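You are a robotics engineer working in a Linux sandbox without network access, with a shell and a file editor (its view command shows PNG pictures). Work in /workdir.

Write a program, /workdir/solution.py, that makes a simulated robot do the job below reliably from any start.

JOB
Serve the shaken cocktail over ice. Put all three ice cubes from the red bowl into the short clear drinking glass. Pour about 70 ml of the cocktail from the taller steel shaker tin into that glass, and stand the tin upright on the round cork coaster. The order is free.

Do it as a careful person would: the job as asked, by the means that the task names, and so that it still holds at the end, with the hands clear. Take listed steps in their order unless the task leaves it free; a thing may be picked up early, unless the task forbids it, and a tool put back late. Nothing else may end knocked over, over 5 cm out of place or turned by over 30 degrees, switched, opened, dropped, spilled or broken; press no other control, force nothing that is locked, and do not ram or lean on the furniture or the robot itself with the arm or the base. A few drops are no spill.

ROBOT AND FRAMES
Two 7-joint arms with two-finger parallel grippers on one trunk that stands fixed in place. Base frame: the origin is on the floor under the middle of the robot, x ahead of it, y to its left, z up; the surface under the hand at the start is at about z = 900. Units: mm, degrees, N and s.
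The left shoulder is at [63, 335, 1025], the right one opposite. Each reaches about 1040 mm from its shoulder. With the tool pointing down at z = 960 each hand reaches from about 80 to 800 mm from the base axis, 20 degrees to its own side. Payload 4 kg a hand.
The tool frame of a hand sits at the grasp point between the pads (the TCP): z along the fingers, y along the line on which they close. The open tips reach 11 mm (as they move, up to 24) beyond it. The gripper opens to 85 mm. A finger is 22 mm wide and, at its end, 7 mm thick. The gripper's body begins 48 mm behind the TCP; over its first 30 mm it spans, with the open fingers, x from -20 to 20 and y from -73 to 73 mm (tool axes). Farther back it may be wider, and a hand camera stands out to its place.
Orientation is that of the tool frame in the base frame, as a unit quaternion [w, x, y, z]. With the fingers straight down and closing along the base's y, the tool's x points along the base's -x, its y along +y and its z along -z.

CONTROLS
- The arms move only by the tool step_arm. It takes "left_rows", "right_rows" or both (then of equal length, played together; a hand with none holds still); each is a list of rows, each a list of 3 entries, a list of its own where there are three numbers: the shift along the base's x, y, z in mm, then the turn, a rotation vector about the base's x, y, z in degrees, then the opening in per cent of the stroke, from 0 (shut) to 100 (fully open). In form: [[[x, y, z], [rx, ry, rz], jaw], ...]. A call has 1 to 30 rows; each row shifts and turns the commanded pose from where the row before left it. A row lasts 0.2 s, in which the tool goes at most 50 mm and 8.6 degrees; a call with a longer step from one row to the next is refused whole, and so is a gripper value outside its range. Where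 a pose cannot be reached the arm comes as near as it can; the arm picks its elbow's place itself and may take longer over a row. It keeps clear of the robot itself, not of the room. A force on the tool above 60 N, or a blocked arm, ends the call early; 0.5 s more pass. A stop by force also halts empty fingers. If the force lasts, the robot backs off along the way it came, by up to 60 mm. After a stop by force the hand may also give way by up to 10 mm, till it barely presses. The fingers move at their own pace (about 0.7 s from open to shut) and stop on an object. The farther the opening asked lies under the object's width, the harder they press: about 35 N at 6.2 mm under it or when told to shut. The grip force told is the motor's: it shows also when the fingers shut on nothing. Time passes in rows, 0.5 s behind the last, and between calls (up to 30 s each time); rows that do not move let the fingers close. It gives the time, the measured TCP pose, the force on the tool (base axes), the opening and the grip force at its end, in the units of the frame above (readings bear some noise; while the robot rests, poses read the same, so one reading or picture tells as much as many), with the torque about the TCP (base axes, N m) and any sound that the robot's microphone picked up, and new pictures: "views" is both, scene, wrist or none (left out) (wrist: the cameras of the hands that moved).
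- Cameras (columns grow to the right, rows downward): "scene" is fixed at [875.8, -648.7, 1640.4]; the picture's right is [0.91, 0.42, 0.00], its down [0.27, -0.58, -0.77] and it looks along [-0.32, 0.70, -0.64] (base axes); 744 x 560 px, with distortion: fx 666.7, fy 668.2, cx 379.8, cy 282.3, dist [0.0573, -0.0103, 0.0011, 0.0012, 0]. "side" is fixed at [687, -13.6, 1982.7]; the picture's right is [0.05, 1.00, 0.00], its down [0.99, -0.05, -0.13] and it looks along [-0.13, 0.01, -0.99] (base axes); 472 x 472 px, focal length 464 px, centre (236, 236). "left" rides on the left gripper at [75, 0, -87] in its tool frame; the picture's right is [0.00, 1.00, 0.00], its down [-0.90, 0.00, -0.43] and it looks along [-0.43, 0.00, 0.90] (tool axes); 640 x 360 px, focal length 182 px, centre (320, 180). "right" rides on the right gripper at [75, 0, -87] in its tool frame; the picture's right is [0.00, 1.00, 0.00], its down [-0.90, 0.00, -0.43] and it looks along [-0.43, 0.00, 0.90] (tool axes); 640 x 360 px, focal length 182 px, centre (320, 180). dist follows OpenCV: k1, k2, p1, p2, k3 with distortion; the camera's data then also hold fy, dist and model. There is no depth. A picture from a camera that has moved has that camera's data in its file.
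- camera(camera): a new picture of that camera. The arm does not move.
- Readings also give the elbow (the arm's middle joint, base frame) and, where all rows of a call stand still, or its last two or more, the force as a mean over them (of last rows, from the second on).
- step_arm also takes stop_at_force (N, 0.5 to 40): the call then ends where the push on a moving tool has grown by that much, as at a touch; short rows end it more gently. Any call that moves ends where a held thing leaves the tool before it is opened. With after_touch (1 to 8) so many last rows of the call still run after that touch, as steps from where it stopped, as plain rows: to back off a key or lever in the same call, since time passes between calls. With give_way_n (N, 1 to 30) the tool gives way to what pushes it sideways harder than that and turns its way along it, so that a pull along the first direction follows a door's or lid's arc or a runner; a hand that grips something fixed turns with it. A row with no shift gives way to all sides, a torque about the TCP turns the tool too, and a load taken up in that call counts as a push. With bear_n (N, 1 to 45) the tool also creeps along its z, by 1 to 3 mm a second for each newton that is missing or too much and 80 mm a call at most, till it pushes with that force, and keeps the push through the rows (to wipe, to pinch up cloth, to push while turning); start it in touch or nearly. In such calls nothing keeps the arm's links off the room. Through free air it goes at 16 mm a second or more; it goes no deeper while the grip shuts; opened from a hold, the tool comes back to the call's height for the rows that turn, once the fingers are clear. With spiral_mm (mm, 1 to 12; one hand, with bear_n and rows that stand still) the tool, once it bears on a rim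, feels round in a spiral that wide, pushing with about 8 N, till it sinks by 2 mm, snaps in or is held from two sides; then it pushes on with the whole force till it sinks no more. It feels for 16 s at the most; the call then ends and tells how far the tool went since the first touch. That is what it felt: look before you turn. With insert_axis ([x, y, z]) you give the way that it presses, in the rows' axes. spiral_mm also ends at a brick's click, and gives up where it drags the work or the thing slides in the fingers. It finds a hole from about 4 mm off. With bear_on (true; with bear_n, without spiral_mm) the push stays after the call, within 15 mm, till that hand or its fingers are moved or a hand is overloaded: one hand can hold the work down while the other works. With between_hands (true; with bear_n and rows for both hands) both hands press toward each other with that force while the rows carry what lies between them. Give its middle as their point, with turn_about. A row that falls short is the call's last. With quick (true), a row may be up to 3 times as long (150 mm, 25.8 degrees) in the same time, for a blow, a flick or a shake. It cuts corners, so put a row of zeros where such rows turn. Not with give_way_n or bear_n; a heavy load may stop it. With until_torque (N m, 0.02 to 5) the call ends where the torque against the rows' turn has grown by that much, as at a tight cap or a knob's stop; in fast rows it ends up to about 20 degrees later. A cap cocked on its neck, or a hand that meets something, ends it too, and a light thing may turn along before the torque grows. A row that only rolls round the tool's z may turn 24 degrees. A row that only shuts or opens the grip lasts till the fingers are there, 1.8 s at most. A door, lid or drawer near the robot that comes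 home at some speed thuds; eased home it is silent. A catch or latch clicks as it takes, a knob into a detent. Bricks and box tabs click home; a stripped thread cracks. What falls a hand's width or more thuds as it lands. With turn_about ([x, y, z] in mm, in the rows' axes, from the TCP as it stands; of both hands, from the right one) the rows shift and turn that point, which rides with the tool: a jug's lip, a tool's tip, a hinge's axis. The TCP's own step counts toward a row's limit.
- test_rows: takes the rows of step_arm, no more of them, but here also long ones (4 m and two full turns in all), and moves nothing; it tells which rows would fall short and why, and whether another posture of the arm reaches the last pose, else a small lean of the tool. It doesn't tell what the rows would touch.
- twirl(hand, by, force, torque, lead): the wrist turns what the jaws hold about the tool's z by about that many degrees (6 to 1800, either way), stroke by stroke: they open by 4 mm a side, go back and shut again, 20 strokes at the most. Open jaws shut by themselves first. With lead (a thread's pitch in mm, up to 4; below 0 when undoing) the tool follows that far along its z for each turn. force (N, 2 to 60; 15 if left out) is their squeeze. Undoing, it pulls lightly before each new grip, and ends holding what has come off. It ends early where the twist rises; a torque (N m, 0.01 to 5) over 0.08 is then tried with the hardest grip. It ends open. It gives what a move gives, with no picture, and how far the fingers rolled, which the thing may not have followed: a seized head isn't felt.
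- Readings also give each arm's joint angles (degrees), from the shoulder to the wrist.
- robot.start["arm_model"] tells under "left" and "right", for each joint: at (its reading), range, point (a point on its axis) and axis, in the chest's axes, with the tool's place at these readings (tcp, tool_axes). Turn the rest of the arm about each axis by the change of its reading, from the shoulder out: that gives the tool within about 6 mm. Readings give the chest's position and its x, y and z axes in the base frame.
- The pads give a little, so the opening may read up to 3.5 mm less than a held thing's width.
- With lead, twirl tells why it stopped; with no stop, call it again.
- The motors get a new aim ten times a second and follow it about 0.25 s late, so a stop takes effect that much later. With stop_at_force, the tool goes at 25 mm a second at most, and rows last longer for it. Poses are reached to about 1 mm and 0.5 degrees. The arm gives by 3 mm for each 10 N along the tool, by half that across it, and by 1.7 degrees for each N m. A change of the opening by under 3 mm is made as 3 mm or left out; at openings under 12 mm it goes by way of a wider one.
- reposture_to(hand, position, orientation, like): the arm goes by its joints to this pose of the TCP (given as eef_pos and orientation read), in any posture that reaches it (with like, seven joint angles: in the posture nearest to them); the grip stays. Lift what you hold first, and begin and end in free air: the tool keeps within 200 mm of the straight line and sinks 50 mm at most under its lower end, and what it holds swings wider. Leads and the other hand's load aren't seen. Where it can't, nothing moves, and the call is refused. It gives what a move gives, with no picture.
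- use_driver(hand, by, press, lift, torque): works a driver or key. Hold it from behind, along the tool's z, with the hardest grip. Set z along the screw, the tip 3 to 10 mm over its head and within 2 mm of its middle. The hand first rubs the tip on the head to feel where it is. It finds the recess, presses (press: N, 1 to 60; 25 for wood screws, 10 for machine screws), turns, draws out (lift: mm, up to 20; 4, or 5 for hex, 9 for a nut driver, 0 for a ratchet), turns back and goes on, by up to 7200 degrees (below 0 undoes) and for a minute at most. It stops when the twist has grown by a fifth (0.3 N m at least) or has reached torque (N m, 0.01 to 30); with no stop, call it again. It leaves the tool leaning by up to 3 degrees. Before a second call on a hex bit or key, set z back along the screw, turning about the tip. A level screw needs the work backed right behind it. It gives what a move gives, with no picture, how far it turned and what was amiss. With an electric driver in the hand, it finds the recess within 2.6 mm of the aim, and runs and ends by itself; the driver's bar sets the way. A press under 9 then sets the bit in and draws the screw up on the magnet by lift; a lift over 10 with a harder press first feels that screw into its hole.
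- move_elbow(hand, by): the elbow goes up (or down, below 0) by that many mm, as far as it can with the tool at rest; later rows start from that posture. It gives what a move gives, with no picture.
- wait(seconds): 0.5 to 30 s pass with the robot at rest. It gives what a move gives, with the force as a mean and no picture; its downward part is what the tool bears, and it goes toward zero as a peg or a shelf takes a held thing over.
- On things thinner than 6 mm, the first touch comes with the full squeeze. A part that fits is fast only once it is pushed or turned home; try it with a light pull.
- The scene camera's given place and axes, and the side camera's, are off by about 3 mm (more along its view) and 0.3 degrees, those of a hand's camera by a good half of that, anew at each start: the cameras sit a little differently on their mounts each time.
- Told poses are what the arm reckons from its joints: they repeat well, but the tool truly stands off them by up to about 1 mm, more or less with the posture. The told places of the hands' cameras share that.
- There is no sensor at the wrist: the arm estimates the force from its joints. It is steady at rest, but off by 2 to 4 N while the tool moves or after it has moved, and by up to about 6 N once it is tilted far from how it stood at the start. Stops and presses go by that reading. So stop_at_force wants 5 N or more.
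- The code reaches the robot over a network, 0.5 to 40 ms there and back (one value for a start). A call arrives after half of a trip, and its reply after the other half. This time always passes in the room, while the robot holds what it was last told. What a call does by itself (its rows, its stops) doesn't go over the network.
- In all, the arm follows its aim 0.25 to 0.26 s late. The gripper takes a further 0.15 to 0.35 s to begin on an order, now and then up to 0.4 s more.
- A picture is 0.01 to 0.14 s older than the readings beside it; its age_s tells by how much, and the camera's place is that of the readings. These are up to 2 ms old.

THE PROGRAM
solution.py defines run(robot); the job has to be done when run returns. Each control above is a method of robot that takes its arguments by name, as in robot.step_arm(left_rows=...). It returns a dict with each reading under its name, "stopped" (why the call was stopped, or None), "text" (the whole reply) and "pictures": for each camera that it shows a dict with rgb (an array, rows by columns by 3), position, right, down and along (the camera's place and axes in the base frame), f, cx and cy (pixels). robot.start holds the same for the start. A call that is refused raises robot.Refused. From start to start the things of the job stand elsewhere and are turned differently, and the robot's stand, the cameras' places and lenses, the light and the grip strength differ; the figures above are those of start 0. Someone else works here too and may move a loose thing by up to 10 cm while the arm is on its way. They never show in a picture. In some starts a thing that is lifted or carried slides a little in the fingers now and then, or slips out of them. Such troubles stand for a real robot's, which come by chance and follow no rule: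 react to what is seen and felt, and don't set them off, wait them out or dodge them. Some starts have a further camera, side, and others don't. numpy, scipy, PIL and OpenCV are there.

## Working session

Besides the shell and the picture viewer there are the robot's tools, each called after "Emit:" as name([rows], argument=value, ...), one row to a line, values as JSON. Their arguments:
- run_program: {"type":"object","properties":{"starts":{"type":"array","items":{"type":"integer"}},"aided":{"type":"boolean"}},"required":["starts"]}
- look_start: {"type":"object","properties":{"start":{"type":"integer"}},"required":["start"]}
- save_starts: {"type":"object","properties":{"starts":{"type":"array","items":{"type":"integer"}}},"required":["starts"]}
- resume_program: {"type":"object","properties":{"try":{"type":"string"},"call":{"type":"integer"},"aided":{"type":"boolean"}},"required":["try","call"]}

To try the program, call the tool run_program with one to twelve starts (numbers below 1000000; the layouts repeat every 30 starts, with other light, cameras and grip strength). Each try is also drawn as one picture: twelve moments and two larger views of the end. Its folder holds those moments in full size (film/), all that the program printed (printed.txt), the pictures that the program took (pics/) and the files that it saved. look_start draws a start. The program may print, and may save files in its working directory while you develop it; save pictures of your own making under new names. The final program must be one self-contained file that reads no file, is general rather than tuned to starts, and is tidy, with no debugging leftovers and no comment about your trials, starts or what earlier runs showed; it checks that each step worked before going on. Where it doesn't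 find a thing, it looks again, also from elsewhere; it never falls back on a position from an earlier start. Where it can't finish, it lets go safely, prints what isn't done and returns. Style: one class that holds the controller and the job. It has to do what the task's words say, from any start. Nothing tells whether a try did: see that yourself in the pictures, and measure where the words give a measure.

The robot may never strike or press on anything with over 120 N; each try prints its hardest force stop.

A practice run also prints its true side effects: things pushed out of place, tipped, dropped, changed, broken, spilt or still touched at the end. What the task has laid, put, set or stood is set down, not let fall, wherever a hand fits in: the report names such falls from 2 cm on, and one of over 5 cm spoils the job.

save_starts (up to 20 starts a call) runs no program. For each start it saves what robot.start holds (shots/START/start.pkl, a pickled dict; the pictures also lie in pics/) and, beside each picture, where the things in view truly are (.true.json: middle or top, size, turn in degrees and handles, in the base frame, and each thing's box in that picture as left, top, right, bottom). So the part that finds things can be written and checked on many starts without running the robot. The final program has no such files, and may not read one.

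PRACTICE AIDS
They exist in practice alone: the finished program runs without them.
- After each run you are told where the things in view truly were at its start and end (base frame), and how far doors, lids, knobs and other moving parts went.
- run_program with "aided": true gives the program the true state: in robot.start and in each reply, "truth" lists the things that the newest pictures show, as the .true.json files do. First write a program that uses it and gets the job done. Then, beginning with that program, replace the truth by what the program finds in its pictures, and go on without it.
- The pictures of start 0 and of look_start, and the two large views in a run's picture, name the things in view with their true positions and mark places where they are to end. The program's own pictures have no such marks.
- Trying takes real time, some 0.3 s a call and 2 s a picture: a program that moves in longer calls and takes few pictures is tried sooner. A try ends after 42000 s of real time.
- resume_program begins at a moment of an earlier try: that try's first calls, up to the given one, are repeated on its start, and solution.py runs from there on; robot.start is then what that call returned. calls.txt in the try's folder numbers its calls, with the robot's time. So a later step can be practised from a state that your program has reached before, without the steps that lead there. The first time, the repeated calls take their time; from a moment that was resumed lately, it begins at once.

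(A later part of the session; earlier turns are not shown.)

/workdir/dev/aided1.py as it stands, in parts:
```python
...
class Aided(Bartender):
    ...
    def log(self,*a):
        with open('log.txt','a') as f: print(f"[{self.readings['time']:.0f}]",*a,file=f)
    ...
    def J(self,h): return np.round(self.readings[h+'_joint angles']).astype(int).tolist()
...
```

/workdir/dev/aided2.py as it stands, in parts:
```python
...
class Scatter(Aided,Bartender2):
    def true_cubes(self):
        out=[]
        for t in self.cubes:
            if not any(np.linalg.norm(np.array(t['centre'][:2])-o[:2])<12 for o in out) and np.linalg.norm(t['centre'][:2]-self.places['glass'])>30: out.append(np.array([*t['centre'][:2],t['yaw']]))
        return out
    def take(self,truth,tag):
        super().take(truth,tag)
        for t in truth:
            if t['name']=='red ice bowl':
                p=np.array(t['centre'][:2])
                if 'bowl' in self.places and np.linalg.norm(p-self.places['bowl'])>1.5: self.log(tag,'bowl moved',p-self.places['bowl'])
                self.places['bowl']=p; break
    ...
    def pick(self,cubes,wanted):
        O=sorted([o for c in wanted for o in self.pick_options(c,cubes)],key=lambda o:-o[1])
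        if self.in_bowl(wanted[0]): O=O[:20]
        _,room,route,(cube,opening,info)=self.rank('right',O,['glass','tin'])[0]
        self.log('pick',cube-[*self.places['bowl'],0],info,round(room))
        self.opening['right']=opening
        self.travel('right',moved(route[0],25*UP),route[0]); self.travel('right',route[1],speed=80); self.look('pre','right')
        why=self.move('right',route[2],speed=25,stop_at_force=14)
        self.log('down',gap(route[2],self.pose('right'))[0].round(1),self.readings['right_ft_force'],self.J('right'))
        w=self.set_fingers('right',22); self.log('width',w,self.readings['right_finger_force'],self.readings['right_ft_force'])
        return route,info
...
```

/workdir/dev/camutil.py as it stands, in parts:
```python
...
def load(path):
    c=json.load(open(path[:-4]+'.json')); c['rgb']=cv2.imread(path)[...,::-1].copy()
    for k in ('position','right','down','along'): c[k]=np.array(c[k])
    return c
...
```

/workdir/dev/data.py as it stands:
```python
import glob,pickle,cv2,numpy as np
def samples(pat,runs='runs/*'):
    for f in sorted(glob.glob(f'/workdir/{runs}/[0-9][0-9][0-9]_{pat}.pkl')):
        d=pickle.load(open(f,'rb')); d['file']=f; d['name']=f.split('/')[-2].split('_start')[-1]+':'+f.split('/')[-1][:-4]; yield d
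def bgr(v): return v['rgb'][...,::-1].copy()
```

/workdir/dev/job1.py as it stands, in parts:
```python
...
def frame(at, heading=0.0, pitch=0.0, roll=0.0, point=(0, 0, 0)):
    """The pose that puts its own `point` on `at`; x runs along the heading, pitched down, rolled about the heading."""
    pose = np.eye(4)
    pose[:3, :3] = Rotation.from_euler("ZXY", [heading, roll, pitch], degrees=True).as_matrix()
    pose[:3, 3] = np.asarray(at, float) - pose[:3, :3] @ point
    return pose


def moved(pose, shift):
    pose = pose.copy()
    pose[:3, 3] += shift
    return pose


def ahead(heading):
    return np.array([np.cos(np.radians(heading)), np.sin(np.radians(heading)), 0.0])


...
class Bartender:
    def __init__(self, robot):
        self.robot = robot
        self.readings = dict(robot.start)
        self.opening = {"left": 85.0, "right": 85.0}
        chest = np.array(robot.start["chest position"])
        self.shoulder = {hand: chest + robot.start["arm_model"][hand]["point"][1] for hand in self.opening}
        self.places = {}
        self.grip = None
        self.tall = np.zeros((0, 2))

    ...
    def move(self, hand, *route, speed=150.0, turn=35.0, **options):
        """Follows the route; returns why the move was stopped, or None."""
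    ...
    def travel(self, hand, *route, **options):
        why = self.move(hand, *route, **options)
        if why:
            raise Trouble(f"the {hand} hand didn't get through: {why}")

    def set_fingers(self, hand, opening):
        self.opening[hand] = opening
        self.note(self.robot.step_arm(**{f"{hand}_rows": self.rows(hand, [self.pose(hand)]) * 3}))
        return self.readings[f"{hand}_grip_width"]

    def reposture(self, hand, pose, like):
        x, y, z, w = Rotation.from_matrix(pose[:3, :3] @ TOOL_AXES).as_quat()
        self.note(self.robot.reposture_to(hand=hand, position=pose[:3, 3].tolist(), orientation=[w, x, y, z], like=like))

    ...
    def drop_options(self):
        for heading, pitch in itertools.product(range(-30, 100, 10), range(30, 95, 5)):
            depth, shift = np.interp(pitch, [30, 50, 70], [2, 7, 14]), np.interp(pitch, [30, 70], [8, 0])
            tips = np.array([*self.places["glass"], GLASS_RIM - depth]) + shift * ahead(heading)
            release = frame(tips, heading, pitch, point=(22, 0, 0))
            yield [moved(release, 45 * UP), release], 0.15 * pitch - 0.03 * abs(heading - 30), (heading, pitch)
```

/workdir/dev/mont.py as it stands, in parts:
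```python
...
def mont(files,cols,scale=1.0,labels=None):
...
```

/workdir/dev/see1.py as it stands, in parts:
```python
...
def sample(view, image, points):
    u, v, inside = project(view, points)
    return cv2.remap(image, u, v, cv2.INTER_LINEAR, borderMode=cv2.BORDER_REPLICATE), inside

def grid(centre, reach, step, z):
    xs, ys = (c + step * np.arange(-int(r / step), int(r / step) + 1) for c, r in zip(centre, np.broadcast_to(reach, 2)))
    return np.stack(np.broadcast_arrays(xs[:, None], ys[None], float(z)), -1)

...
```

```bash
cd /workdir; cat runs/012_start38/log.txt | cut -c1-260; echo; cat runs/012_start5/log.txt | cut -c1-420
```

```text
[37] pick [-30.  -3.  90.] (0, 90, 0, 0, [4.8, 4.5, 33.5]) 89
[44] down [-0.2  0.4  2.1] [-0.5, 0.2, 3.9] [2, 36, -2, 77, 1, 67, -4]
[46] width 31.6 21.3 [0.1, -0.4, 2.8]
[46] STOP stopped in row 4 (right hand): the held thing left the tool; the commanded pose is now the measured one
[70] pick [-31.  -4.  90.] (0, 90, 0, 0, [3.4, 5.5, 34.5]) 89
[77] down [0.6 0.2 2.6] [-0.3, 1.3, 4.6] [1, 36, -3, 77, 2, 67, -4]
[78] width 31.6 22.4 [0.1, 0.3, 4.3]
[78] STOP stopped in row 4 (right hand): the held thing left the tool; the commanded pose is now the measured one
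[102] pick [-32.  -5.  90.] (0, 90, 6, 0, [4.2, 6.2, 34.9]) 88
[109] down [ 0.4 -0.2  2.3] [-0.1, 1.0, 3.9] [1, 36, -3, 77, 2, 66, -4]
[112] width 31.6 21.8 [1.2, 1.2, 5.5]
[112] STOP stopped in row 4 (right hand): the held thing left the tool; the commanded pose is now the measured one
[135] pick [-31.   1.  90.] (0, 90, 0, 0, [5.2, 6.5, 34.5]) 89
[142] down [ 0.6 -0.1  1.9] [0.6, 1.8, 3.6] [1, 36, -5, 77, 3, 66, -6]
[144] width 31.6 20.4 [2.1, 0.1, 1.1]
[168] pick [-24.  17. 108.] (108, 80, -6, 0, [5.6, 4.7, 13.3]) 91
[174] down [0.2 0.3 1.2] [0.8, 0.6, 2.4] [-16, 44, -31, 70, 11, 73, 97]
[176] width 29.2 23.9 [-1.1, 0.9, 0.1]
[176] STOP stopped in row 4 (right hand): the held thing left the tool; the commanded pose is now the measured one
[182] let fall at [ 576.54119322 -135.46147599]
[184] lookout bowl moved [-18.  44.]
[184] [{'name': 'ice cube', 'centre': [581.0, -262.0, 916.0], 'size': [32.0, 28.0, 24.0], 'yaw': 21.0, 'tilt': 0, 'foot_top_z': [904.0, 928.0]}, {'name': 'ice cube', 'centre': [612.0, -277.0, 916.0], 'size': [32.0, 29.0, 24.0], 'yaw': 43.0, 'tilt': 0, 'foot_to
[207] pick [-12.  25.  91.] (91, 80, 0, 0, [6.6, 3.6, 10.5]) 113
[212] down [ 0.8 -0.   0.8] [0.7, 1.0, 4.4] [-11, 40, -29, 76, 9, 66, 76]
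[214] width 29.2 24.0 [0.0, 0.3, 2.3]
[214] STOP stopped in row 4 (right hand): the held thing left the tool; the commanded pose is now the measured one
[221] let fall at [755.20164975  74.35090201]
[225] lookout bowl moved [ 14. 170.]
[225] [{'name': 'ice cube', 'centre': [606.0, -57.0, 916.0], 'size': [32.0, 28.0, 24.0], 'yaw': -52.0, 'tilt': 0, 'foot_top_z': [904.0, 928.0]}, {'name': 'ice cube', 'centre': [627.0, -96.0, 916.0], 'size': [32.0, 29.0, 24.0], 'yaw': -24.0, 'tilt': 0, 'foot_to

[37] pick [-30.  -3.  90.] (0, 90, 0, 0, [4.8, 4.5, 33.5]) 133
[44] down [-0.2  0.1  0.6] [-0.6, -0.3, 5.7] [1, 30, -4, 88, 2, 61, -5]
[46] width 31.6 18.8 [-2.3, -0.3, 5.0]
[46] STOP stopped in row 4 (right hand): the held thing left the tool; the commanded pose is now the measured one
[70] pick [-30.  -4.  90.] (0, 90, 0, 0, [4.2, 4.5, 33.5]) 133
[78] down [-0.6  0.   1.2] [-2.0, -1.6, 3.7] [-1, 31, -7, 88, 4, 62, -7]
[79] width 31.6 18.4 [-1.6, -2.0, 3.1]
[79] STOP stopped in row 4 (right hand): the held thing left the tool; the commanded pose is now the measured one
[104] pick [-30.  -4.  90.] (0, 90, 0, 0, [4.2, 4.5, 33.5]) 133
[111] down [-0.2 -0.5  1.6] [-1.2, -1.9, 4.5] [-4, 31, -11, 88, 7, 61, -9]
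[113] width 31.6 18.6 [-1.5, -1.4, 1.7]
[113] STOP stopped in row 4 (right hand): the held thing left the tool; the commanded pose is now the measured one
[137] pick [-28.  -4.  89.] (-1, 90, 0, 0, [5.3, 3.5, 31.4]) 133
[145] down [ 0.  -0.2  1.2] [-3.4, -0.7, 3.0] [-6, 32, -15, 87, 9, 62, -12]
[146] width 31.6 19.3 [-2.1, -1.1, 0.5]
[171] pick [ -7.  21. 156.] (-24, 90, -6, 0, [5.3, 13.7, 8.8]) 129
[179] down [ 0.7 -0.6 -0.7] [0.0, -1.5, 2.4] [-2, 34, -12, 83, 7, 64, -35]
[181] width 28.4 21.3 [0.7, -1.4, 3.3]
[188] let fall at [763.22701215   6.08395294]
[192] [{'name': 'ice cube', 'centre': [802.0, 19.0, 912.0], 'size': [32.0, 28.0, 24.0], 'yaw': -161.0, 'tilt': 0, 'foot_top_z': [900.0, 924.0]}, {'name': 'ice cube', 'centre': [606.0, -292.0, 916.0], 'size': [32.0, 29.0, 24.0], 'yaw': 133.0, 'tilt': 0, 'foot_top_z': [904.0, 928.0]}, {'name': 'ice cube', 'centre': [589.0, -323.0, 917.0], 'size': [32.0, 29.0, 25.0], 'yaw': -113.0, 'tilt': 0, 'foot_top_z': [904.0, 929.0
[192] skip 90 -51.88744585191148
[197] skip 0 -153.5277037558776
```

View /workdir/runs/012_start38/film.png

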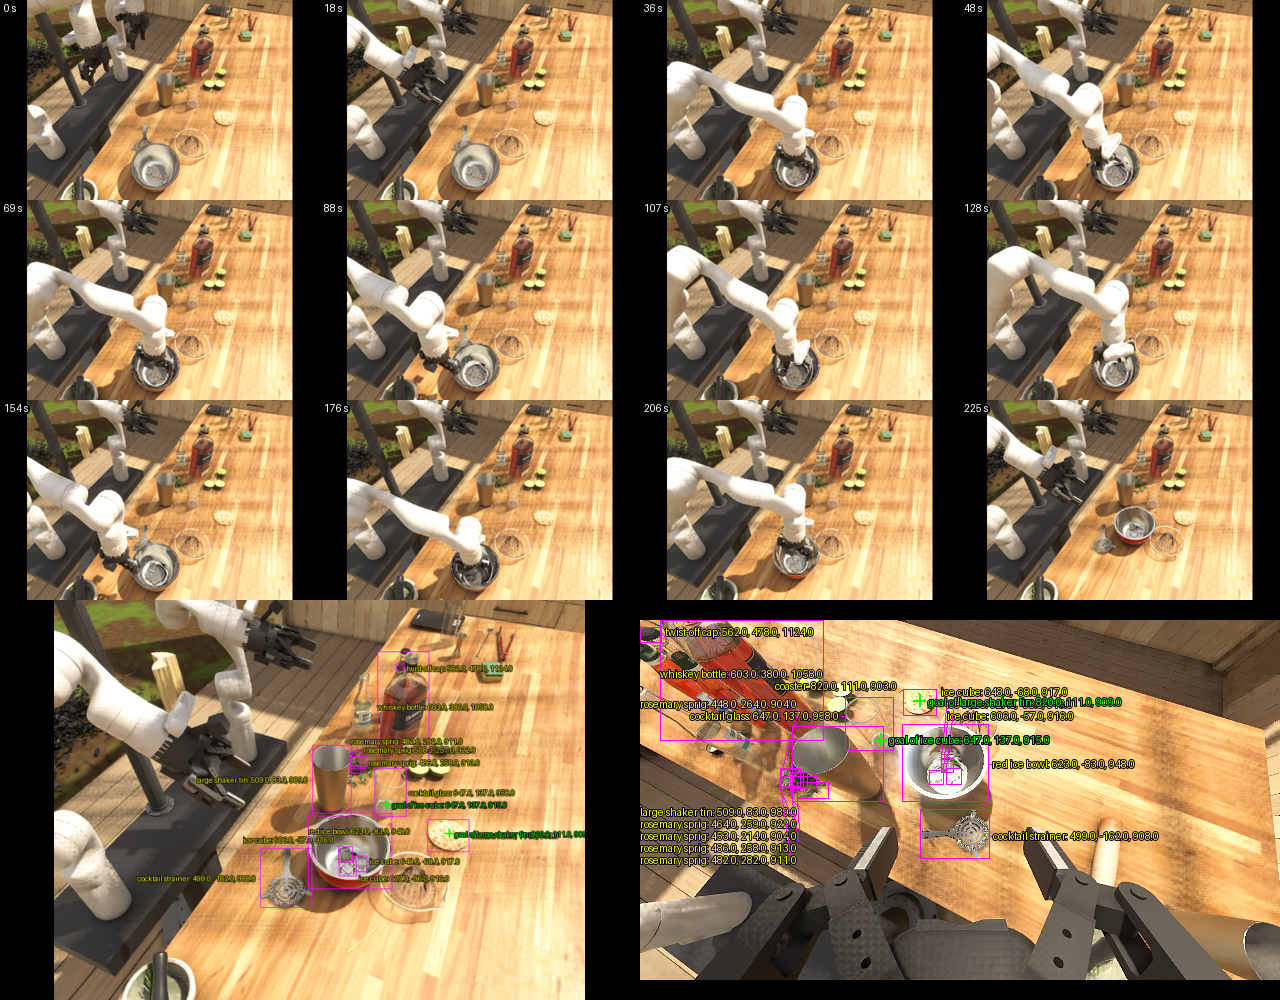

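```bash
cd /workdir; sed -n 28,42p runs/012_start5/calls.txt | cut -c1-200; grep -h "cube \|left the tool" runs/01[01]*/log.txt | cut -c1-110; python -c "
import sys; sys.path.insert(0,'dev')
from data import *; from mont import mont
ims=[];lab=[]
for d in list(samples('held','runs/011_start7'))+list(samples('held','runs/011_start1'))+list(samples('held','runs/011_start24'))[:2]:
    ims.append(bgr(d['pictures']['right'])[170:270,260:380]); lab.append(d['name'])
cv2.imwrite('view/a.png',mont(ims,3,4,lab))
"
```

```text
28 47.2 s step_arm
29 48.7 s step_arm
30 50.5 s step_arm
31 51.4 s step_arm
32 52.9 s step_arm
33 53.0 s camera
34 56.1 s step_arm
35 56.1 s camera
36 59.3 s step_arm
37 59.3 s camera
38 60.9 s step_arm
39 60.9 s camera
40 63.0 s step_arm
41 64.0 s step_arm
42 64.0 s camera
[120] cube [558.0, -247.0, 916.0] 90.0 [ 559.  -247.2  927.6] 32.0 23.4
[122] STOP stopped in row 3 (right hand): the held thing left the tool; the commanded pose is now the measured
[134] cube [553.0, -237.0, 918.0] -85.0 [ 554.  -237.   927.7] 32.0 18.1
[134] STOP stopped in row 7 (right hand): the held thing left the tool; the commanded pose is now the measured
[123] cube [608.0, -197.0, 916.0] 90.0 [ 608.5 -197.4  927.4] 31.8 18.1
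[146] cube [579.0, -199.0, 916.0] 89.0 [ 579.4 -199.2  927.3] 31.4 17.5
[170] cube [549.0, -198.0, 917.0] 89.0 [ 549.6 -197.5  927.3] 31.4 17.5
[126] cube [658.0, -297.0, 916.0] 90.0 [ 658.9 -297.1  927.2] 32.0 26.0
[151] cube [628.0, -300.0, 916.0] 90.0 [ 628.9 -299.9  927.2] 31.7 25.2
[176] cube [597.0, -300.0, 917.0] 90.0 [ 598.2 -300.1  927.2] 31.7 25.5
[121] cube [658.0, -297.0, 916.0] 90.0 [ 658.7 -297.8  927.3] 31.8 24.7
[124] STOP stopped in row 8 (right hand): the held thing left the tool; the commanded pose is now the measured
[136] cube [628.0, -300.0, 916.0] 90.0 [ 628.4 -299.2  927.4] 31.4 25.1
[158] cube [598.0, -301.0, 917.0] 91.0 [ 598.7 -301.7  927.5] 31.4 25.1
[113] cube [558.0, -247.0, 916.0] 90.0 [ 558.1 -246.8  927.5] 31.9 29.2
[136] cube [528.0, -250.0, 916.0] 90.0 [ 528.5 -250.5  927.7] 31.7 26.5
[160] cube [498.0, -251.0, 917.0] 90.0 [ 498.6 -251.3  927.3] 31.7 26.0
```

View /workdir/view/a.png

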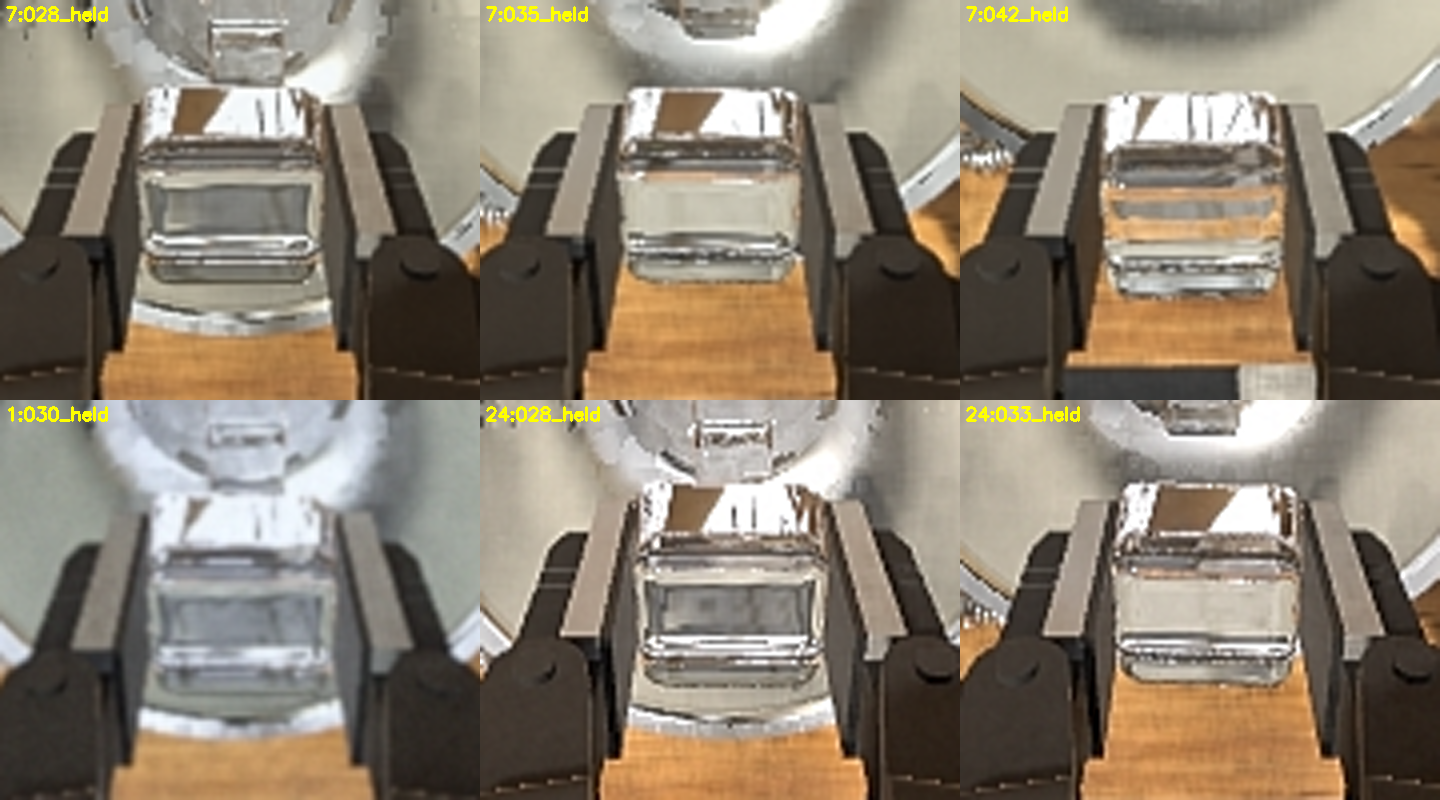

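```bash
cd /workdir; cat > dev/aided3.py <<'EOF'
from aided2 import *
class Grip(Scatter):
    def state(self):
        r=self.robot.camera(camera='right'); self.take(r['truth'],'s'); P=self.pose('right')
        t=min(self.cubes,key=lambda t:np.linalg.norm(t['centre']-P[:3,3]))
        return f"{(np.linalg.inv(P)@[*t['centre'],1])[:3].round(1).tolist()} t{t['tilt']} w{self.readings['right_grip_width']}"
    def note(self,reply): return Bartender.note(self,reply)
    def trial(self,cube,z,jaw,pitch=90,turn=0,speed=100,fwd=0,floor=904):
        h=(cube[2]-90+turn+80)%180-80
        pose=frame(np.array([*cube[:2],floor+z+11*abs(np.cos(np.radians(pitch)))])+fwd*ahead(h),h,pitch,point=(23,0,0))
        self.opening['right']=42
        self.move('right',moved(pose,45*UP)); self.move('right',moved(pose,8*UP),speed=80); self.move('right',pose,speed=25)
        a=gap(pose,self.pose('right'))[0][2]; f=self.readings['right_ft_force'][2]
        self.opening['right']=jaw; self.note(self.robot.step_arm(right_rows=[[[0,0,0],[0,0,0],jaw/0.85]]*3))
        out=[f"z{z} jaw{jaw} p{pitch} turn{turn} fwd{fwd}: off {a:.1f} f{f} -> {gap(pose,self.pose('right'))[0][2]:.1f} f{self.readings['right_ft_force'][2]} F{self.readings['right_finger_force']}",self.state()]
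        why=self.move('right',moved(pose,25*UP),speed=speed); out+=['LOST' if why else '',self.state()]
        if not why:
            why=self.move('right',moved(pose,60*UP),moved(pose,25*UP),moved(pose,60*UP),moved(pose,25*UP),speed=speed); self.note(self.robot.wait(seconds=3)); out+=['LOST' if why else '',self.state()]
        self.log(*out)
        self.move('right',moved(pose,(1-min(z,0))*UP),speed=60); self.set_fingers('right',42); self.move('right',moved(pose,45*UP)); self.state()
    def run(self):
        self.rel=np.array([0,0,89.]); self.take(self.robot.start['truth'],'start')
        b=self.places['bowl']=np.array(min(t['centre'] for t in self.cubes)[:2])+[30,3]
        self.reposture('right',frame((450,-200,1220),25,45),[15,-15,0,105,-10,50,15])
        self.travel('right',frame([*b,1100],0,90),frame([*b,1000],0,90))
        near=lambda p:min(self.true_cubes(),key=lambda c:np.linalg.norm(c[:2]-p))
        for z,jaw in ((-3,25),(-3,0),(-3,22),(0,25),(0,0),(2,25),(2,29),(4,25),(4,29),(8,29)):
            self.trial(near(b),z,jaw)
        for z,jaw in ((-3,25),(0,25),(-3,29)):
            self.trial(near(b-[30,0]),z,jaw)
        self.trial(near(b+[30,0]),-3,25,80)
        self.trial(near(b+[30,0]),-3,25,70)
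EOF
cat > solution.py <<'EOF'
import sys; sys.path.insert(0,'/workdir/dev')
from aided3 import *
def run(robot):
    a=Grip(robot)
    try: a.run()
    except Trouble as e: print('TROUBLE',e,a.pose('right')[:3,3],a.J('right'))
EOF
python -c "import solution"
```

```text
(no output)
```

Emit:
run_program(starts=[5], aided=true)

```text
start 5: the program ran to its end; ended at 215 s after 194 calls; force stops 0; side effects: none; picture: runs/013_start5/film.png
truly, at the start (base frame, mm): ice cube middle [579.0, -300.0, 916.0], turned 90.0 degrees; cocktail glass middle [788.0, 148.0, 958.0], turned 156.0 degrees; ice cube middle [608.0, -297.0, 916.0], turned 90.0 degrees; ice cube middle [548.0, -300.0, 917.0], turned 90.0 degrees; large shaker tin middle [406.0, 46.0, 989.0], turned 123.0 degrees; coaster middle [592.0, 98.0, 903.0], turned 67.0 degrees; rosemary sprig middle [414.0, 259.0, 922.0], turned 166.0 degrees; rosemary sprig middle [403.0, 214.0, 904.0], turned -30.0 degrees; rosemary sprig middle [458.0, 199.0, 909.0], turned -11.0 degrees; rosemary sprig middle [458.0, 257.0, 922.0], turned -100.0 degrees; rosemary sprig middle [436.0, 258.0, 913.0], turned 175.0 degrees; rosemary sprig middle [398.0, 264.0, 904.0], turned -53.0 degrees; cocktail strainer middle [457.0, -166.0, 908.0], turned 116.0 degrees; rosemary sprig middle [440.0, 254.0, 904.0], turned -54.0 degrees; rosemary sprig middle [432.0, 282.0, 911.0], turned 174.0 degrees; rosemary sprig middle [484.0, 247.0, 904.0], turned -55.0 degrees
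truly, at the end (base frame, mm): ice cube middle [575.0, -307.0, 916.0], turned 91.0 degrees; cocktail glass middle [788.0, 148.0, 958.0], turned 156.0 degrees; ice cube middle [606.0, -293.0, 916.0], turned 92.0 degrees; ice cube middle [545.0, -296.0, 917.0], turned 90.0 degrees; large shaker tin middle [406.0, 46.0, 989.0], turned 123.0 degrees; coaster middle [592.0, 98.0, 903.0], turned 67.0 degrees; red ice bowl middle [575.0, -297.0, 948.0], turned 91.0 degrees; stripped rosemary stalk middle [665.0, -235.0, 901.0], turned -115.0 degrees; cocktail strainer middle [457.0, -166.0, 908.0], turned 116.0 degrees; wooden muddler middle [530.0, -483.0, 921.0], turned -86.0 degrees; glass citrus juicer middle [653.0, -110.0, 941.0], turned 174.0 degrees; black pestle middle [357.0, -478.0, 946.0], turned 123.0 degrees; white mortar middle [367.0, -494.0, 925.0], turned 90.0 degrees; rosemary sprig middle [341.0, -493.0, 934.0], turned 117.0 degrees; rosemary sprig middle [414.0, 259.0, 922.0], turned 166.0 degrees; rosemary sprig middle [403.0, 214.0, 904.0], turned -30.0 degrees
```

```bash
cd /workdir; cat runs/013_start5/log.txt
```

```text
[22] z-3 jaw25 p90 turn0 fwd0: off 1.6 f3.4 -> 2.9 f5.2 F20.0 [10.9, -0.6, -1.4] t2 w31.6  [11.2, 0.3, -0.8] t4 w31.6  [11.0, -0.4, -1.2] t4 w31.6
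[37] z-3 jaw0 p90 turn0 fwd0: off 1.7 f4.3 -> 2.8 f6.4 F21.5 [10.8, -0.4, -0.4] t1 w31.6  [11.9, -0.2, -0.0] t3 w31.6  [11.5, 0.1, -0.5] t3 w31.6
[46] s bowl moved [1. 4.]
[52] z-3 jaw22 p90 turn0 fwd0: off 1.5 f2.3 -> 3.0 f5.3 F18.9 [11.0, 0.3, -0.2] t1 w31.6  [11.6, -0.2, 0.0] t4 w31.6  [11.0, -0.2, -0.9] t3 w31.6
[68] z0 jaw25 p90 turn0 fwd0: off -0.6 f0.6 -> -0.1 f0.2 F20.6 [10.9, -0.2, -0.2] t2 w31.6  [10.9, 0.2, 0.2] t1 w31.6  [11.0, 0.0, 0.0] t2 w31.6
[82] z0 jaw0 p90 turn0 fwd0: off 0.0 f0.7 -> 0.1 f0.8 F21.8 [11.1, 0.1, -0.3] t1 w31.6  [11.3, -0.7, -0.3] t0 w31.6  [10.8, -0.5, -0.4] t1 w31.6
[92] z2 jaw25 p90 turn0 fwd0: off -0.3 f2.1 -> 0.1 f2.1 F20.6 [13.1, -0.8, -0.2] t0 w31.6 LOST [37.6, -1.0, -0.2] t0 w21.2
[105] z2 jaw29 p90 turn0 fwd0: off 0.0 f1.2 -> 0.0 f1.3 F4.0 [13.0, -0.3, 0.2] t0 w31.6 LOST [38.4, -0.7, -0.1] t0 w29.6
[114] z4 jaw25 p90 turn0 fwd0: off 0.2 f1.6 -> 0.2 f1.5 F21.4 [15.2, -0.4, -0.2] t0 w31.3 LOST [40.7, -1.0, -0.3] t0 w20.3
[128] z4 jaw29 p90 turn0 fwd0: off 0.0 f0.6 -> 0.1 f0.7 F3.8 [15.1, -0.8, 0.2] t0 w31.3 LOST [40.4, 0.7, 1.1] t0 w29.3
[141] z8 jaw29 p90 turn0 fwd0: off 0.1 f0.7 -> 0.1 f0.7 F3.2 [19.1, -0.6, -0.9] t0 w30.4 LOST [44.4, -0.8, 0.1] t0 w28.7
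[156] z-3 jaw25 p90 turn0 fwd0: off 3.9 f7.8 -> 2.9 f3.6 F21.4 [9.9, -0.5, -2.0] t2 w31.6  [10.3, -1.3, -1.3] t3 w31.6  [10.8, -0.9, -1.8] t4 w31.6
[171] z0 jaw25 p90 turn0 fwd0: off 1.2 f4.5 -> 0.2 f1.7 F20.9 [10.2, -0.2, 1.0] t2 w31.6  [10.1, -0.6, -0.1] t2 w31.6  [10.7, -0.5, 0.8] t2 w31.6
[186] z-3 jaw29 p90 turn0 fwd0: off 1.7 f4.8 -> 2.8 f8.2 F4.1 [9.8, -0.5, -0.6] t0 w31.6  [11.7, -1.2, -0.6] t5 w31.6  [11.6, -1.1, -0.8] t5 w31.6
[200] z-3 jaw25 p80 turn0 fwd0: off 1.6 f4.1 -> 3.0 f6.2 F20.6 [13.2, -0.2, 2.3] t0 w31.9  [32.5, -0.7, -0.9] t0 w28.4 LOST [64.1, -0.9, -7.9] t0 w25.5
[211] z-3 jaw25 p70 turn0 fwd0: off 1.7 f3.1 -> 2.8 f3.8 F21.1 [14.7, -0.5, 1.8] t0 w31.9 LOST [37.7, 2.8, -6.5] t0 w24.9
```

```bash
cd /workdir; tail -14 runs/012_start5/calls.txt; cat >> dev/aided3.py <<'EOF'
class Tilted(Grip):
    def run(self):
        self.rel=np.array([0,0,89.]); self.places['glass']=np.array([788.,148]); self.places['bowl']=np.array([578.,-297])
        self.travel('right',frame((740,0,1080),10,50)); self.state()
        near=lambda:min(self.true_cubes(),key=lambda c:np.linalg.norm(c[:2]-[800,19]))
        for pitch,fwd,jaw,z in ((45,8,25,-3),(45,8,29,-3),(45,14,25,-3),(45,2,25,-3),(60,10,25,-3),(60,10,29,-3),(60,15,25,-5),(33,8,25,-3),(33,14,25,-3),(70,10,25,-3)):
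            c=near(); h=(c[2]+45-15)%90-45+15
            self.log(c); self.trial(np.array([c[0],c[1],h+90]),z,jaw,pitch,fwd=fwd,floor=900)
EOF
sed -i 's/a=Grip(robot)/a=Tilted(robot)/' solution.py; sed -i 's/robot.start\["arm_model"\]\[hand\]\["point"\]\[1\]/(robot.start["arm_model"][hand]["point"][1] if "arm_model" in robot.start else np.array([63,335 if hand=="left" else -335,0]))/' dev/job1.py; python - <<'EOF'
import pickle
d=pickle.load(open('/workdir/shots/5/start.pkl','rb')); print(d['arm_model']['right']['point'][1], d.keys())
EOF
```

```text
127 181.4 s step_arm
128 183.3 s step_arm
129 186.3 s step_arm
130 188.2 s step_arm
131 191.7 s step_arm
132 191.7 s camera
133 191.8 s camera
134 191.8 s camera
135 191.8 s camera
136 195.1 s step_arm
137 195.1 s camera
138 196.7 s step_arm
139 196.7 s camera
140 198.0 s step_arm
[62.7, -334.6, 0.0] dict_keys(['stopped', 'text', 'time', 'left_eef_pos', 'left_orientation', 'left_ft_force', 'left_ft_torque', 'left_grip_width', 'left_finger_force', 'left_joint angles', 'left_elbow', 'right_eef_pos', 'right_orientation', 'right_ft_force', 'right_ft_torque', 'right_grip_width', 'right_finger_force', 'right_joint angles', 'right_elbow', 'chest position', 'chest axes', 'pictures', 'arm_model'])
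```

Emit:
resume_program(try="runs/012_start5", call=131, aided=true)

```text
start 5: the program ran to its end; ended at 344 s after 127 calls; force stops 0; side effects: none; picture: runs/014_start5/film.png
truly, at the start (base frame, mm): ice cube middle [579.0, -300.0, 916.0], turned 90.0 degrees; cocktail glass middle [788.0, 148.0, 958.0], turned 156.0 degrees; ice cube middle [608.0, -297.0, 916.0], turned 90.0 degrees; ice cube middle [548.0, -300.0, 917.0], turned 90.0 degrees; large shaker tin middle [406.0, 46.0, 989.0], turned 123.0 degrees; coaster middle [592.0, 98.0, 903.0], turned 67.0 degrees; rosemary sprig middle [414.0, 259.0, 922.0], turned 166.0 degrees; rosemary sprig middle [403.0, 214.0, 904.0], turned -30.0 degrees; rosemary sprig middle [458.0, 199.0, 909.0], turned -11.0 degrees; rosemary sprig middle [458.0, 257.0, 922.0], turned -100.0 degrees; rosemary sprig middle [436.0, 258.0, 913.0], turned 175.0 degrees; rosemary sprig middle [398.0, 264.0, 904.0], turned -53.0 degrees; cocktail strainer middle [457.0, -166.0, 908.0], turned 116.0 degrees; rosemary sprig middle [440.0, 254.0, 904.0], turned -54.0 degrees; rosemary sprig middle [432.0, 282.0, 911.0], turned 174.0 degrees; rosemary sprig middle [484.0, 247.0, 904.0], turned -55.0 degrees
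truly, at the end (base frame, mm): ice cube middle [798.0, 6.0, 912.0], turned -162.0 degrees; cocktail glass middle [788.0, 148.0, 958.0], turned 156.0 degrees; ice cube middle [606.0, -292.0, 916.0], turned 133.0 degrees; ice cube middle [589.0, -323.0, 917.0], turned -113.0 degrees; large shaker tin middle [406.0, 46.0, 989.0], turned 123.0 degrees; coaster middle [592.0, 98.0, 903.0], turned 67.0 degrees; glass citrus juicer middle [650.0, -127.0, 941.0], turned 179.0 degrees; stripped rosemary stalk middle [665.0, -235.0, 901.0], turned -115.0 degrees; twist-off cap middle [512.0, 478.0, 1124.0], turned 74.0 degrees; whiskey bottle middle [553.0, 380.0, 1058.0], turned 68.0 degrees; lime half middle [640.0, 308.0, 913.0], turned 90.0 degrees; lime half middle [695.0, 333.0, 913.0], turned 140.0 degrees; rosemary sprig middle [414.0, 259.0, 922.0], turned 166.0 degrees; rosemary sprig middle [458.0, 257.0, 922.0], turned -100.0 degrees; rosemary sprig middle [436.0, 258.0, 913.0], turned 175.0 degrees; rosemary sprig middle [403.0, 214.0, 904.0], turned -30.0 degrees
```

```bash
cd /workdir; cat runs/014_start5/log.txt
```

```text
[196] [ 802.   19. -161.]
[207] z-3 jaw25 p45 turn0 fwd8: off 1.7 f3.1 -> 2.8 f5.0 F5.1 [14.0, -1.5, -2.7] t0 w28.4 LOST [27.9, -0.8, -17.1] t0 w25.5
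[211] [ 802.   18. -161.]
[222] z-3 jaw29 p45 turn0 fwd8: off 1.8 f1.9 -> 2.8 f4.3 F0.7 [13.5, -0.3, -3.2] t0 w29.3  [27.5, -1.1, -16.0] t0 w29.3  [29.4, 0.3, -19.7] t0 w29.3
[225] [ 802.   17. -162.]
[235] z-3 jaw25 p45 turn0 fwd14: off 2.1 f2.7 -> 2.9 f3.9 F6.0 [9.2, -0.8, -7.6] t0 w28.4  [23.1, -1.4, -21.0] t0 w25.5 LOST [47.7, -0.5, -48.2] t0 w25.2
[240] [ 801.   16. -162.]
[254] z-3 jaw25 p45 turn0 fwd2: off 1.9 f3.6 -> 2.9 f4.2 F6.0 [18.0, -0.6, 1.1] t0 w28.4  [31.3, -0.8, -12.0] t0 w25.5 LOST [53.1, -1.8, -36.8] t0 w25.2
[258] [ 800.   14. -162.]
[265] z-3 jaw25 p60 turn0 fwd10: off 1.7 f4.1 -> 2.9 f5.7 F6.1 [12.1, -0.2, -5.7] t0 w28.4 LOST [28.7, -0.9, -14.8] t0 w25.5
[270] [ 800.   13. -162.]
[285] z-3 jaw29 p60 turn0 fwd10: off 1.7 f3.0 -> 2.8 f4.7 F1.3 [11.6, -0.3, -6.3] t0 w29.6  [29.2, -1.2, -13.9] t0 w29.3  [31.2, 1.1, -16.5] t0 w29.3
[288] [ 800.   12. -162.]
[303] z-5 jaw25 p60 turn0 fwd15: off 3.6 f5.8 -> 4.9 f7.1 F6.2 [9.6, -0.7, -9.9] t0 w28.4  [21.9, -0.5, -18.3] t0 w26.4 LOST [51.3, -1.9, -36.0] t0 w25.2
[307] [ 798.   10. -162.]
[315] z-3 jaw25 p33 turn0 fwd8: off 10.7 f16.4 -> 2.6 f10.4 F20.4 [15.7, -0.7, -1.1] t0 w28.4 LOST [23.2, -1.3, -13.6] t0 w26.4
[319] [ 800.    9. -162.]
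[325] z-3 jaw25 p33 turn0 fwd14: off 1.6 f4.8 -> 2.6 f4.7 F6.4 [9.4, -0.4, -5.1] t0 w28.4 LOST [19.9, -1.6, -20.2] t0 w35.1
[329] [ 799.    8. -162.]
[341] z-3 jaw25 p70 turn0 fwd10: off 1.7 f4.4 -> 3.0 f4.5 F5.0 [11.8, -0.4, -6.7] t0 w28.4 LOST [19.7, -0.6, -8.6] t0 w27.3
```

```bash
cd /workdir; awk '$2>116 && $2<126' runs/011_start24/calls.txt; cat >> dev/aided3.py <<'EOF'
class Replay(Grip):
    def run(self):
        self.rel=np.array([0,0,89.]); self.places['glass']=np.array([869.,-112]); self.places['bowl']=np.array([628.,-297]); self.cubes=[]
        self.opening['right']=25; P=self.pose('right'); self.log(self.state())
        for up in (20,50,80,110,140,160):
            why=self.move('right',moved(P,up*UP),speed=100); self.log(up,why,self.state())
            if why: return
        for k in range(6):
            why=self.move('right',frame(P[:3,3]+[20*(k+1),0,160],0,90-7*(k+1))); self.log(k,why,self.state())
            if why: return
EOF
sed -i 's/a=Tilted(robot)/a=Replay(robot)/' solution.py
```

```text
84 116.7 s step_arm
85 116.8 s camera
86 117.7 s step_arm
87 118.8 s step_arm
88 121.2 s step_arm
89 123.5 s step_arm
90 123.5 s camera
91 125.9 s step_arm
```

Emit:
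resume_program(try="runs/011_start24", call=88, aided=true)

```text
start 24: the program ran to its end; ended at 134 s after 25 calls; force stops 0; side effects: ice is still touched; picture: runs/015_start24/film.png
truly, at the start (base frame, mm): ice cube middle [629.0, -300.0, 916.0], turned 90.0 degrees; cocktail glass middle [869.0, -112.0, 958.0], turned -77.0 degrees; ice cube middle [658.0, -297.0, 916.0], turned 90.0 degrees; ice cube middle [598.0, -300.0, 917.0], turned 90.0 degrees; large shaker tin middle [425.0, 98.0, 989.0], turned -23.0 degrees; coaster middle [837.0, 145.0, 903.0], turned -153.0 degrees; rosemary sprig middle [391.0, -493.0, 934.0], turned 117.0 degrees; black pestle middle [407.0, -478.0, 946.0], turned 123.0 degrees; rosemary sprig middle [453.0, 214.0, 904.0], turned -30.0 degrees; rosemary sprig middle [464.0, 259.0, 922.0], turned 166.0 degrees; small shaker tin middle [513.0, -632.0, 970.0], turned 90.0 degrees; white mortar middle [417.0, -494.0, 925.0], turned 90.0 degrees; rosemary sprig middle [508.0, 199.0, 909.0], turned -11.0 degrees; rosemary sprig middle [448.0, 264.0, 904.0], turned -53.0 degrees; rosemary sprig middle [508.0, 257.0, 922.0], turned -100.0 degrees; rosemary sprig middle [486.0, 258.0, 913.0], turned 175.0 degrees
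truly, at the end (base frame, mm): ice cube middle [629.0, -300.0, 916.0], turned 90.0 degrees; cocktail glass middle [869.0, -112.0, 958.0], turned -77.0 degrees; ice cube middle [787.0, -297.0, 1080.0], turned 90.0 degrees; ice cube middle [599.0, -301.0, 917.0], turned 91.0 degrees; large shaker tin middle [838.0, 144.0, 995.0], turned -51.0 degrees; coaster middle [837.0, 145.0, 903.0], turned -153.0 degrees; stripped rosemary stalk middle [715.0, -235.0, 901.0], turned -115.0 degrees; red ice bowl middle [628.0, -298.0, 948.0], turned 91.0 degrees; glass citrus juicer middle [703.0, -110.0, 941.0], turned 174.0 degrees; wooden muddler middle [580.0, -483.0, 921.0], turned -86.0 degrees; cocktail strainer middle [507.0, -165.0, 908.0], turned 116.0 degrees; rosemary sprig middle [464.0, 259.0, 922.0], turned 166.0 degrees; twist-off cap middle [562.0, 478.0, 1124.0], turned 74.0 degrees; rosemary sprig middle [508.0, 257.0, 922.0], turned -100.0 degrees; rosemary sprig middle [453.0, 214.0, 904.0], turned -30.0 degrees; whiskey bottle middle [603.0, 380.0, 1058.0], turned 68.0 degrees
```

```bash
cd /workdir; cat runs/015_start24/log.txt
```

```text
[121] [11.5, 0.9, 0.3] t0 w31.8
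[122] 20 None [11.5, 0.2, 0.6] t0 w31.8
[123] 50 None [11.4, 0.4, 0.4] t0 w31.8
[124] 80 None [11.3, 0.5, 0.2] t0 w31.8
[125] 110 None [11.3, 0.0, 0.4] t0 w31.8
[126] 140 None [11.3, 0.0, 0.5] t1 w31.8
[127] 160 None [12.1, 0.5, 0.0] t0 w31.8
[128] 0 None [11.3, -0.1, 0.2] t7 w31.8
[130] 1 None [12.0, 0.1, 0.6] t13 w31.8
[131] 2 None [11.5, 0.7, 0.5] t21 w31.8
[132] 3 None [11.3, 0.4, -0.1] t28 w31.8
[133] 4 None [11.4, 0.1, 0.6] t35 w31.8
[134] 5 None [11.8, 0.1, 0.1] t42 w31.8
```

```bash
cd /workdir; cat >> dev/aided3.py <<'EOF'
class Replay2(Grip):
    def run(self):
        self.rel=np.array([0,0,89.]); self.places['glass']=np.array([869.,-112]); self.places['bowl']=np.array([628.,-297]); self.cubes=[]
        self.opening['right']=25; P=frame([658,-297,1090],0,90)
        self.log(self.move('right',P,speed=100),self.state())
        d=[o for o in self.drop_options() if o[2]==(30,50)][0][0]; Q=moved(d[0],-70*ahead(30)+20*UP)
        for k in range(3):
            why=self.move('right',Q); self.log('out',why,self.state(),self.J('right'))
            if why: return
            why=self.move('right',P); self.log('back',why,self.state(),self.J('right'))
            if why: return
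EOF
sed -i 's/a=Replay(robot)/a=Replay2(robot)/' solution.py
```

```text
(no output)
```

Emit:
resume_program(try="runs/011_start24", call=88, aided=true)

```text
start 24: the program ran to its end; ended at 138 s after 14 calls; force stops 0; side effects: ice is still touched; picture: runs/016_start24/film.png
truly, at the start (base frame, mm): ice cube middle [629.0, -300.0, 916.0], turned 90.0 degrees; cocktail glass middle [869.0, -112.0, 958.0], turned -77.0 degrees; ice cube middle [658.0, -297.0, 916.0], turned 90.0 degrees; ice cube middle [598.0, -300.0, 917.0], turned 90.0 degrees; large shaker tin middle [425.0, 98.0, 989.0], turned -23.0 degrees; coaster middle [837.0, 145.0, 903.0], turned -153.0 degrees; rosemary sprig middle [391.0, -493.0, 934.0], turned 117.0 degrees; black pestle middle [407.0, -478.0, 946.0], turned 123.0 degrees; rosemary sprig middle [453.0, 214.0, 904.0], turned -30.0 degrees; rosemary sprig middle [464.0, 259.0, 922.0], turned 166.0 degrees; small shaker tin middle [513.0, -632.0, 970.0], turned 90.0 degrees; white mortar middle [417.0, -494.0, 925.0], turned 90.0 degrees; rosemary sprig middle [508.0, 199.0, 909.0], turned -11.0 degrees; rosemary sprig middle [448.0, 264.0, 904.0], turned -53.0 degrees; rosemary sprig middle [508.0, 257.0, 922.0], turned -100.0 degrees; rosemary sprig middle [486.0, 258.0, 913.0], turned 175.0 degrees
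truly, at the end (base frame, mm): ice cube middle [628.0, -300.0, 916.0], turned 90.0 degrees; cocktail glass middle [869.0, -112.0, 958.0], turned -77.0 degrees; ice cube middle [658.0, -296.0, 1080.0], turned 90.0 degrees; ice cube middle [599.0, -301.0, 917.0], turned 91.0 degrees; large shaker tin middle [838.0, 144.0, 995.0], turned -51.0 degrees; coaster middle [837.0, 145.0, 903.0], turned -153.0 degrees; red ice bowl middle [628.0, -298.0, 948.0], turned 91.0 degrees; stripped rosemary stalk middle [715.0, -235.0, 901.0], turned -115.0 degrees; cocktail strainer middle [507.0, -165.0, 908.0], turned 116.0 degrees; glass citrus juicer middle [703.0, -110.0, 941.0], turned 174.0 degrees; wooden muddler middle [580.0, -483.0, 921.0], turned -86.0 degrees; black pestle middle [407.0, -478.0, 946.0], turned 123.0 degrees; rosemary sprig middle [464.0, 259.0, 922.0], turned 166.0 degrees; twist-off cap middle [562.0, 478.0, 1124.0], turned 74.0 degrees; white mortar middle [417.0, -494.0, 925.0], turned 90.0 degrees; rosemary sprig middle [508.0, 257.0, 922.0], turned -100.0 degrees
```

```bash
cd /workdir; cat runs/016_start24/log.txt
```

```text
[124] None [11.8, 0.0, 0.2] t1 w31.8
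[126] out None [11.5, 0.8, 0.4] t40 w31.8 [21, 39, 29, 58, -43, 54, 42]
[129] back None [11.5, 0.5, 0.1] t0 w31.8 [14, 46, 41, 34, -29, 106, 8]
[131] out None [11.2, 0.0, 0.4] t40 w31.8 [21, 39, 29, 58, -44, 54, 43]
[133] back None [11.2, -0.2, -0.2] t0 w31.8 [14, 46, 40, 33, -29, 106, 8]
[135] out None [11.2, 0.9, 0.5] t39 w31.8 [22, 40, 30, 57, -44, 56, 42]
[138] back None [11.1, -0.0, 0.1] t0 w31.8 [14, 45, 40, 34, -29, 106, 8]
```

```bash
cd /workdir; python -c "
import sys; sys.path.insert(0,'dev')
from data import *; from mont import mont; from see1 import *
ims=[];lab=[]
for run,lo in (('012_start38',4),('012_start5',4),('012_start38',0)):
  P=list(samples('peek','runs/'+run))[4*lo:4*lo+4]+list(samples('dip','runs/'+run))[3*lo:3*lo+3]
  for d in P:
    v=d['pictures']['right']; im=sample(v,v['rgb'],grid(d['places']['bowl'],60,0.5,928)[::-1,::-1])[0]; ims.append(im[...,::-1].copy()); lab.append(d['name'])
cv2.imwrite('view/a.png',mont(ims,7,1,lab))
"
```

```text
(no output)
```

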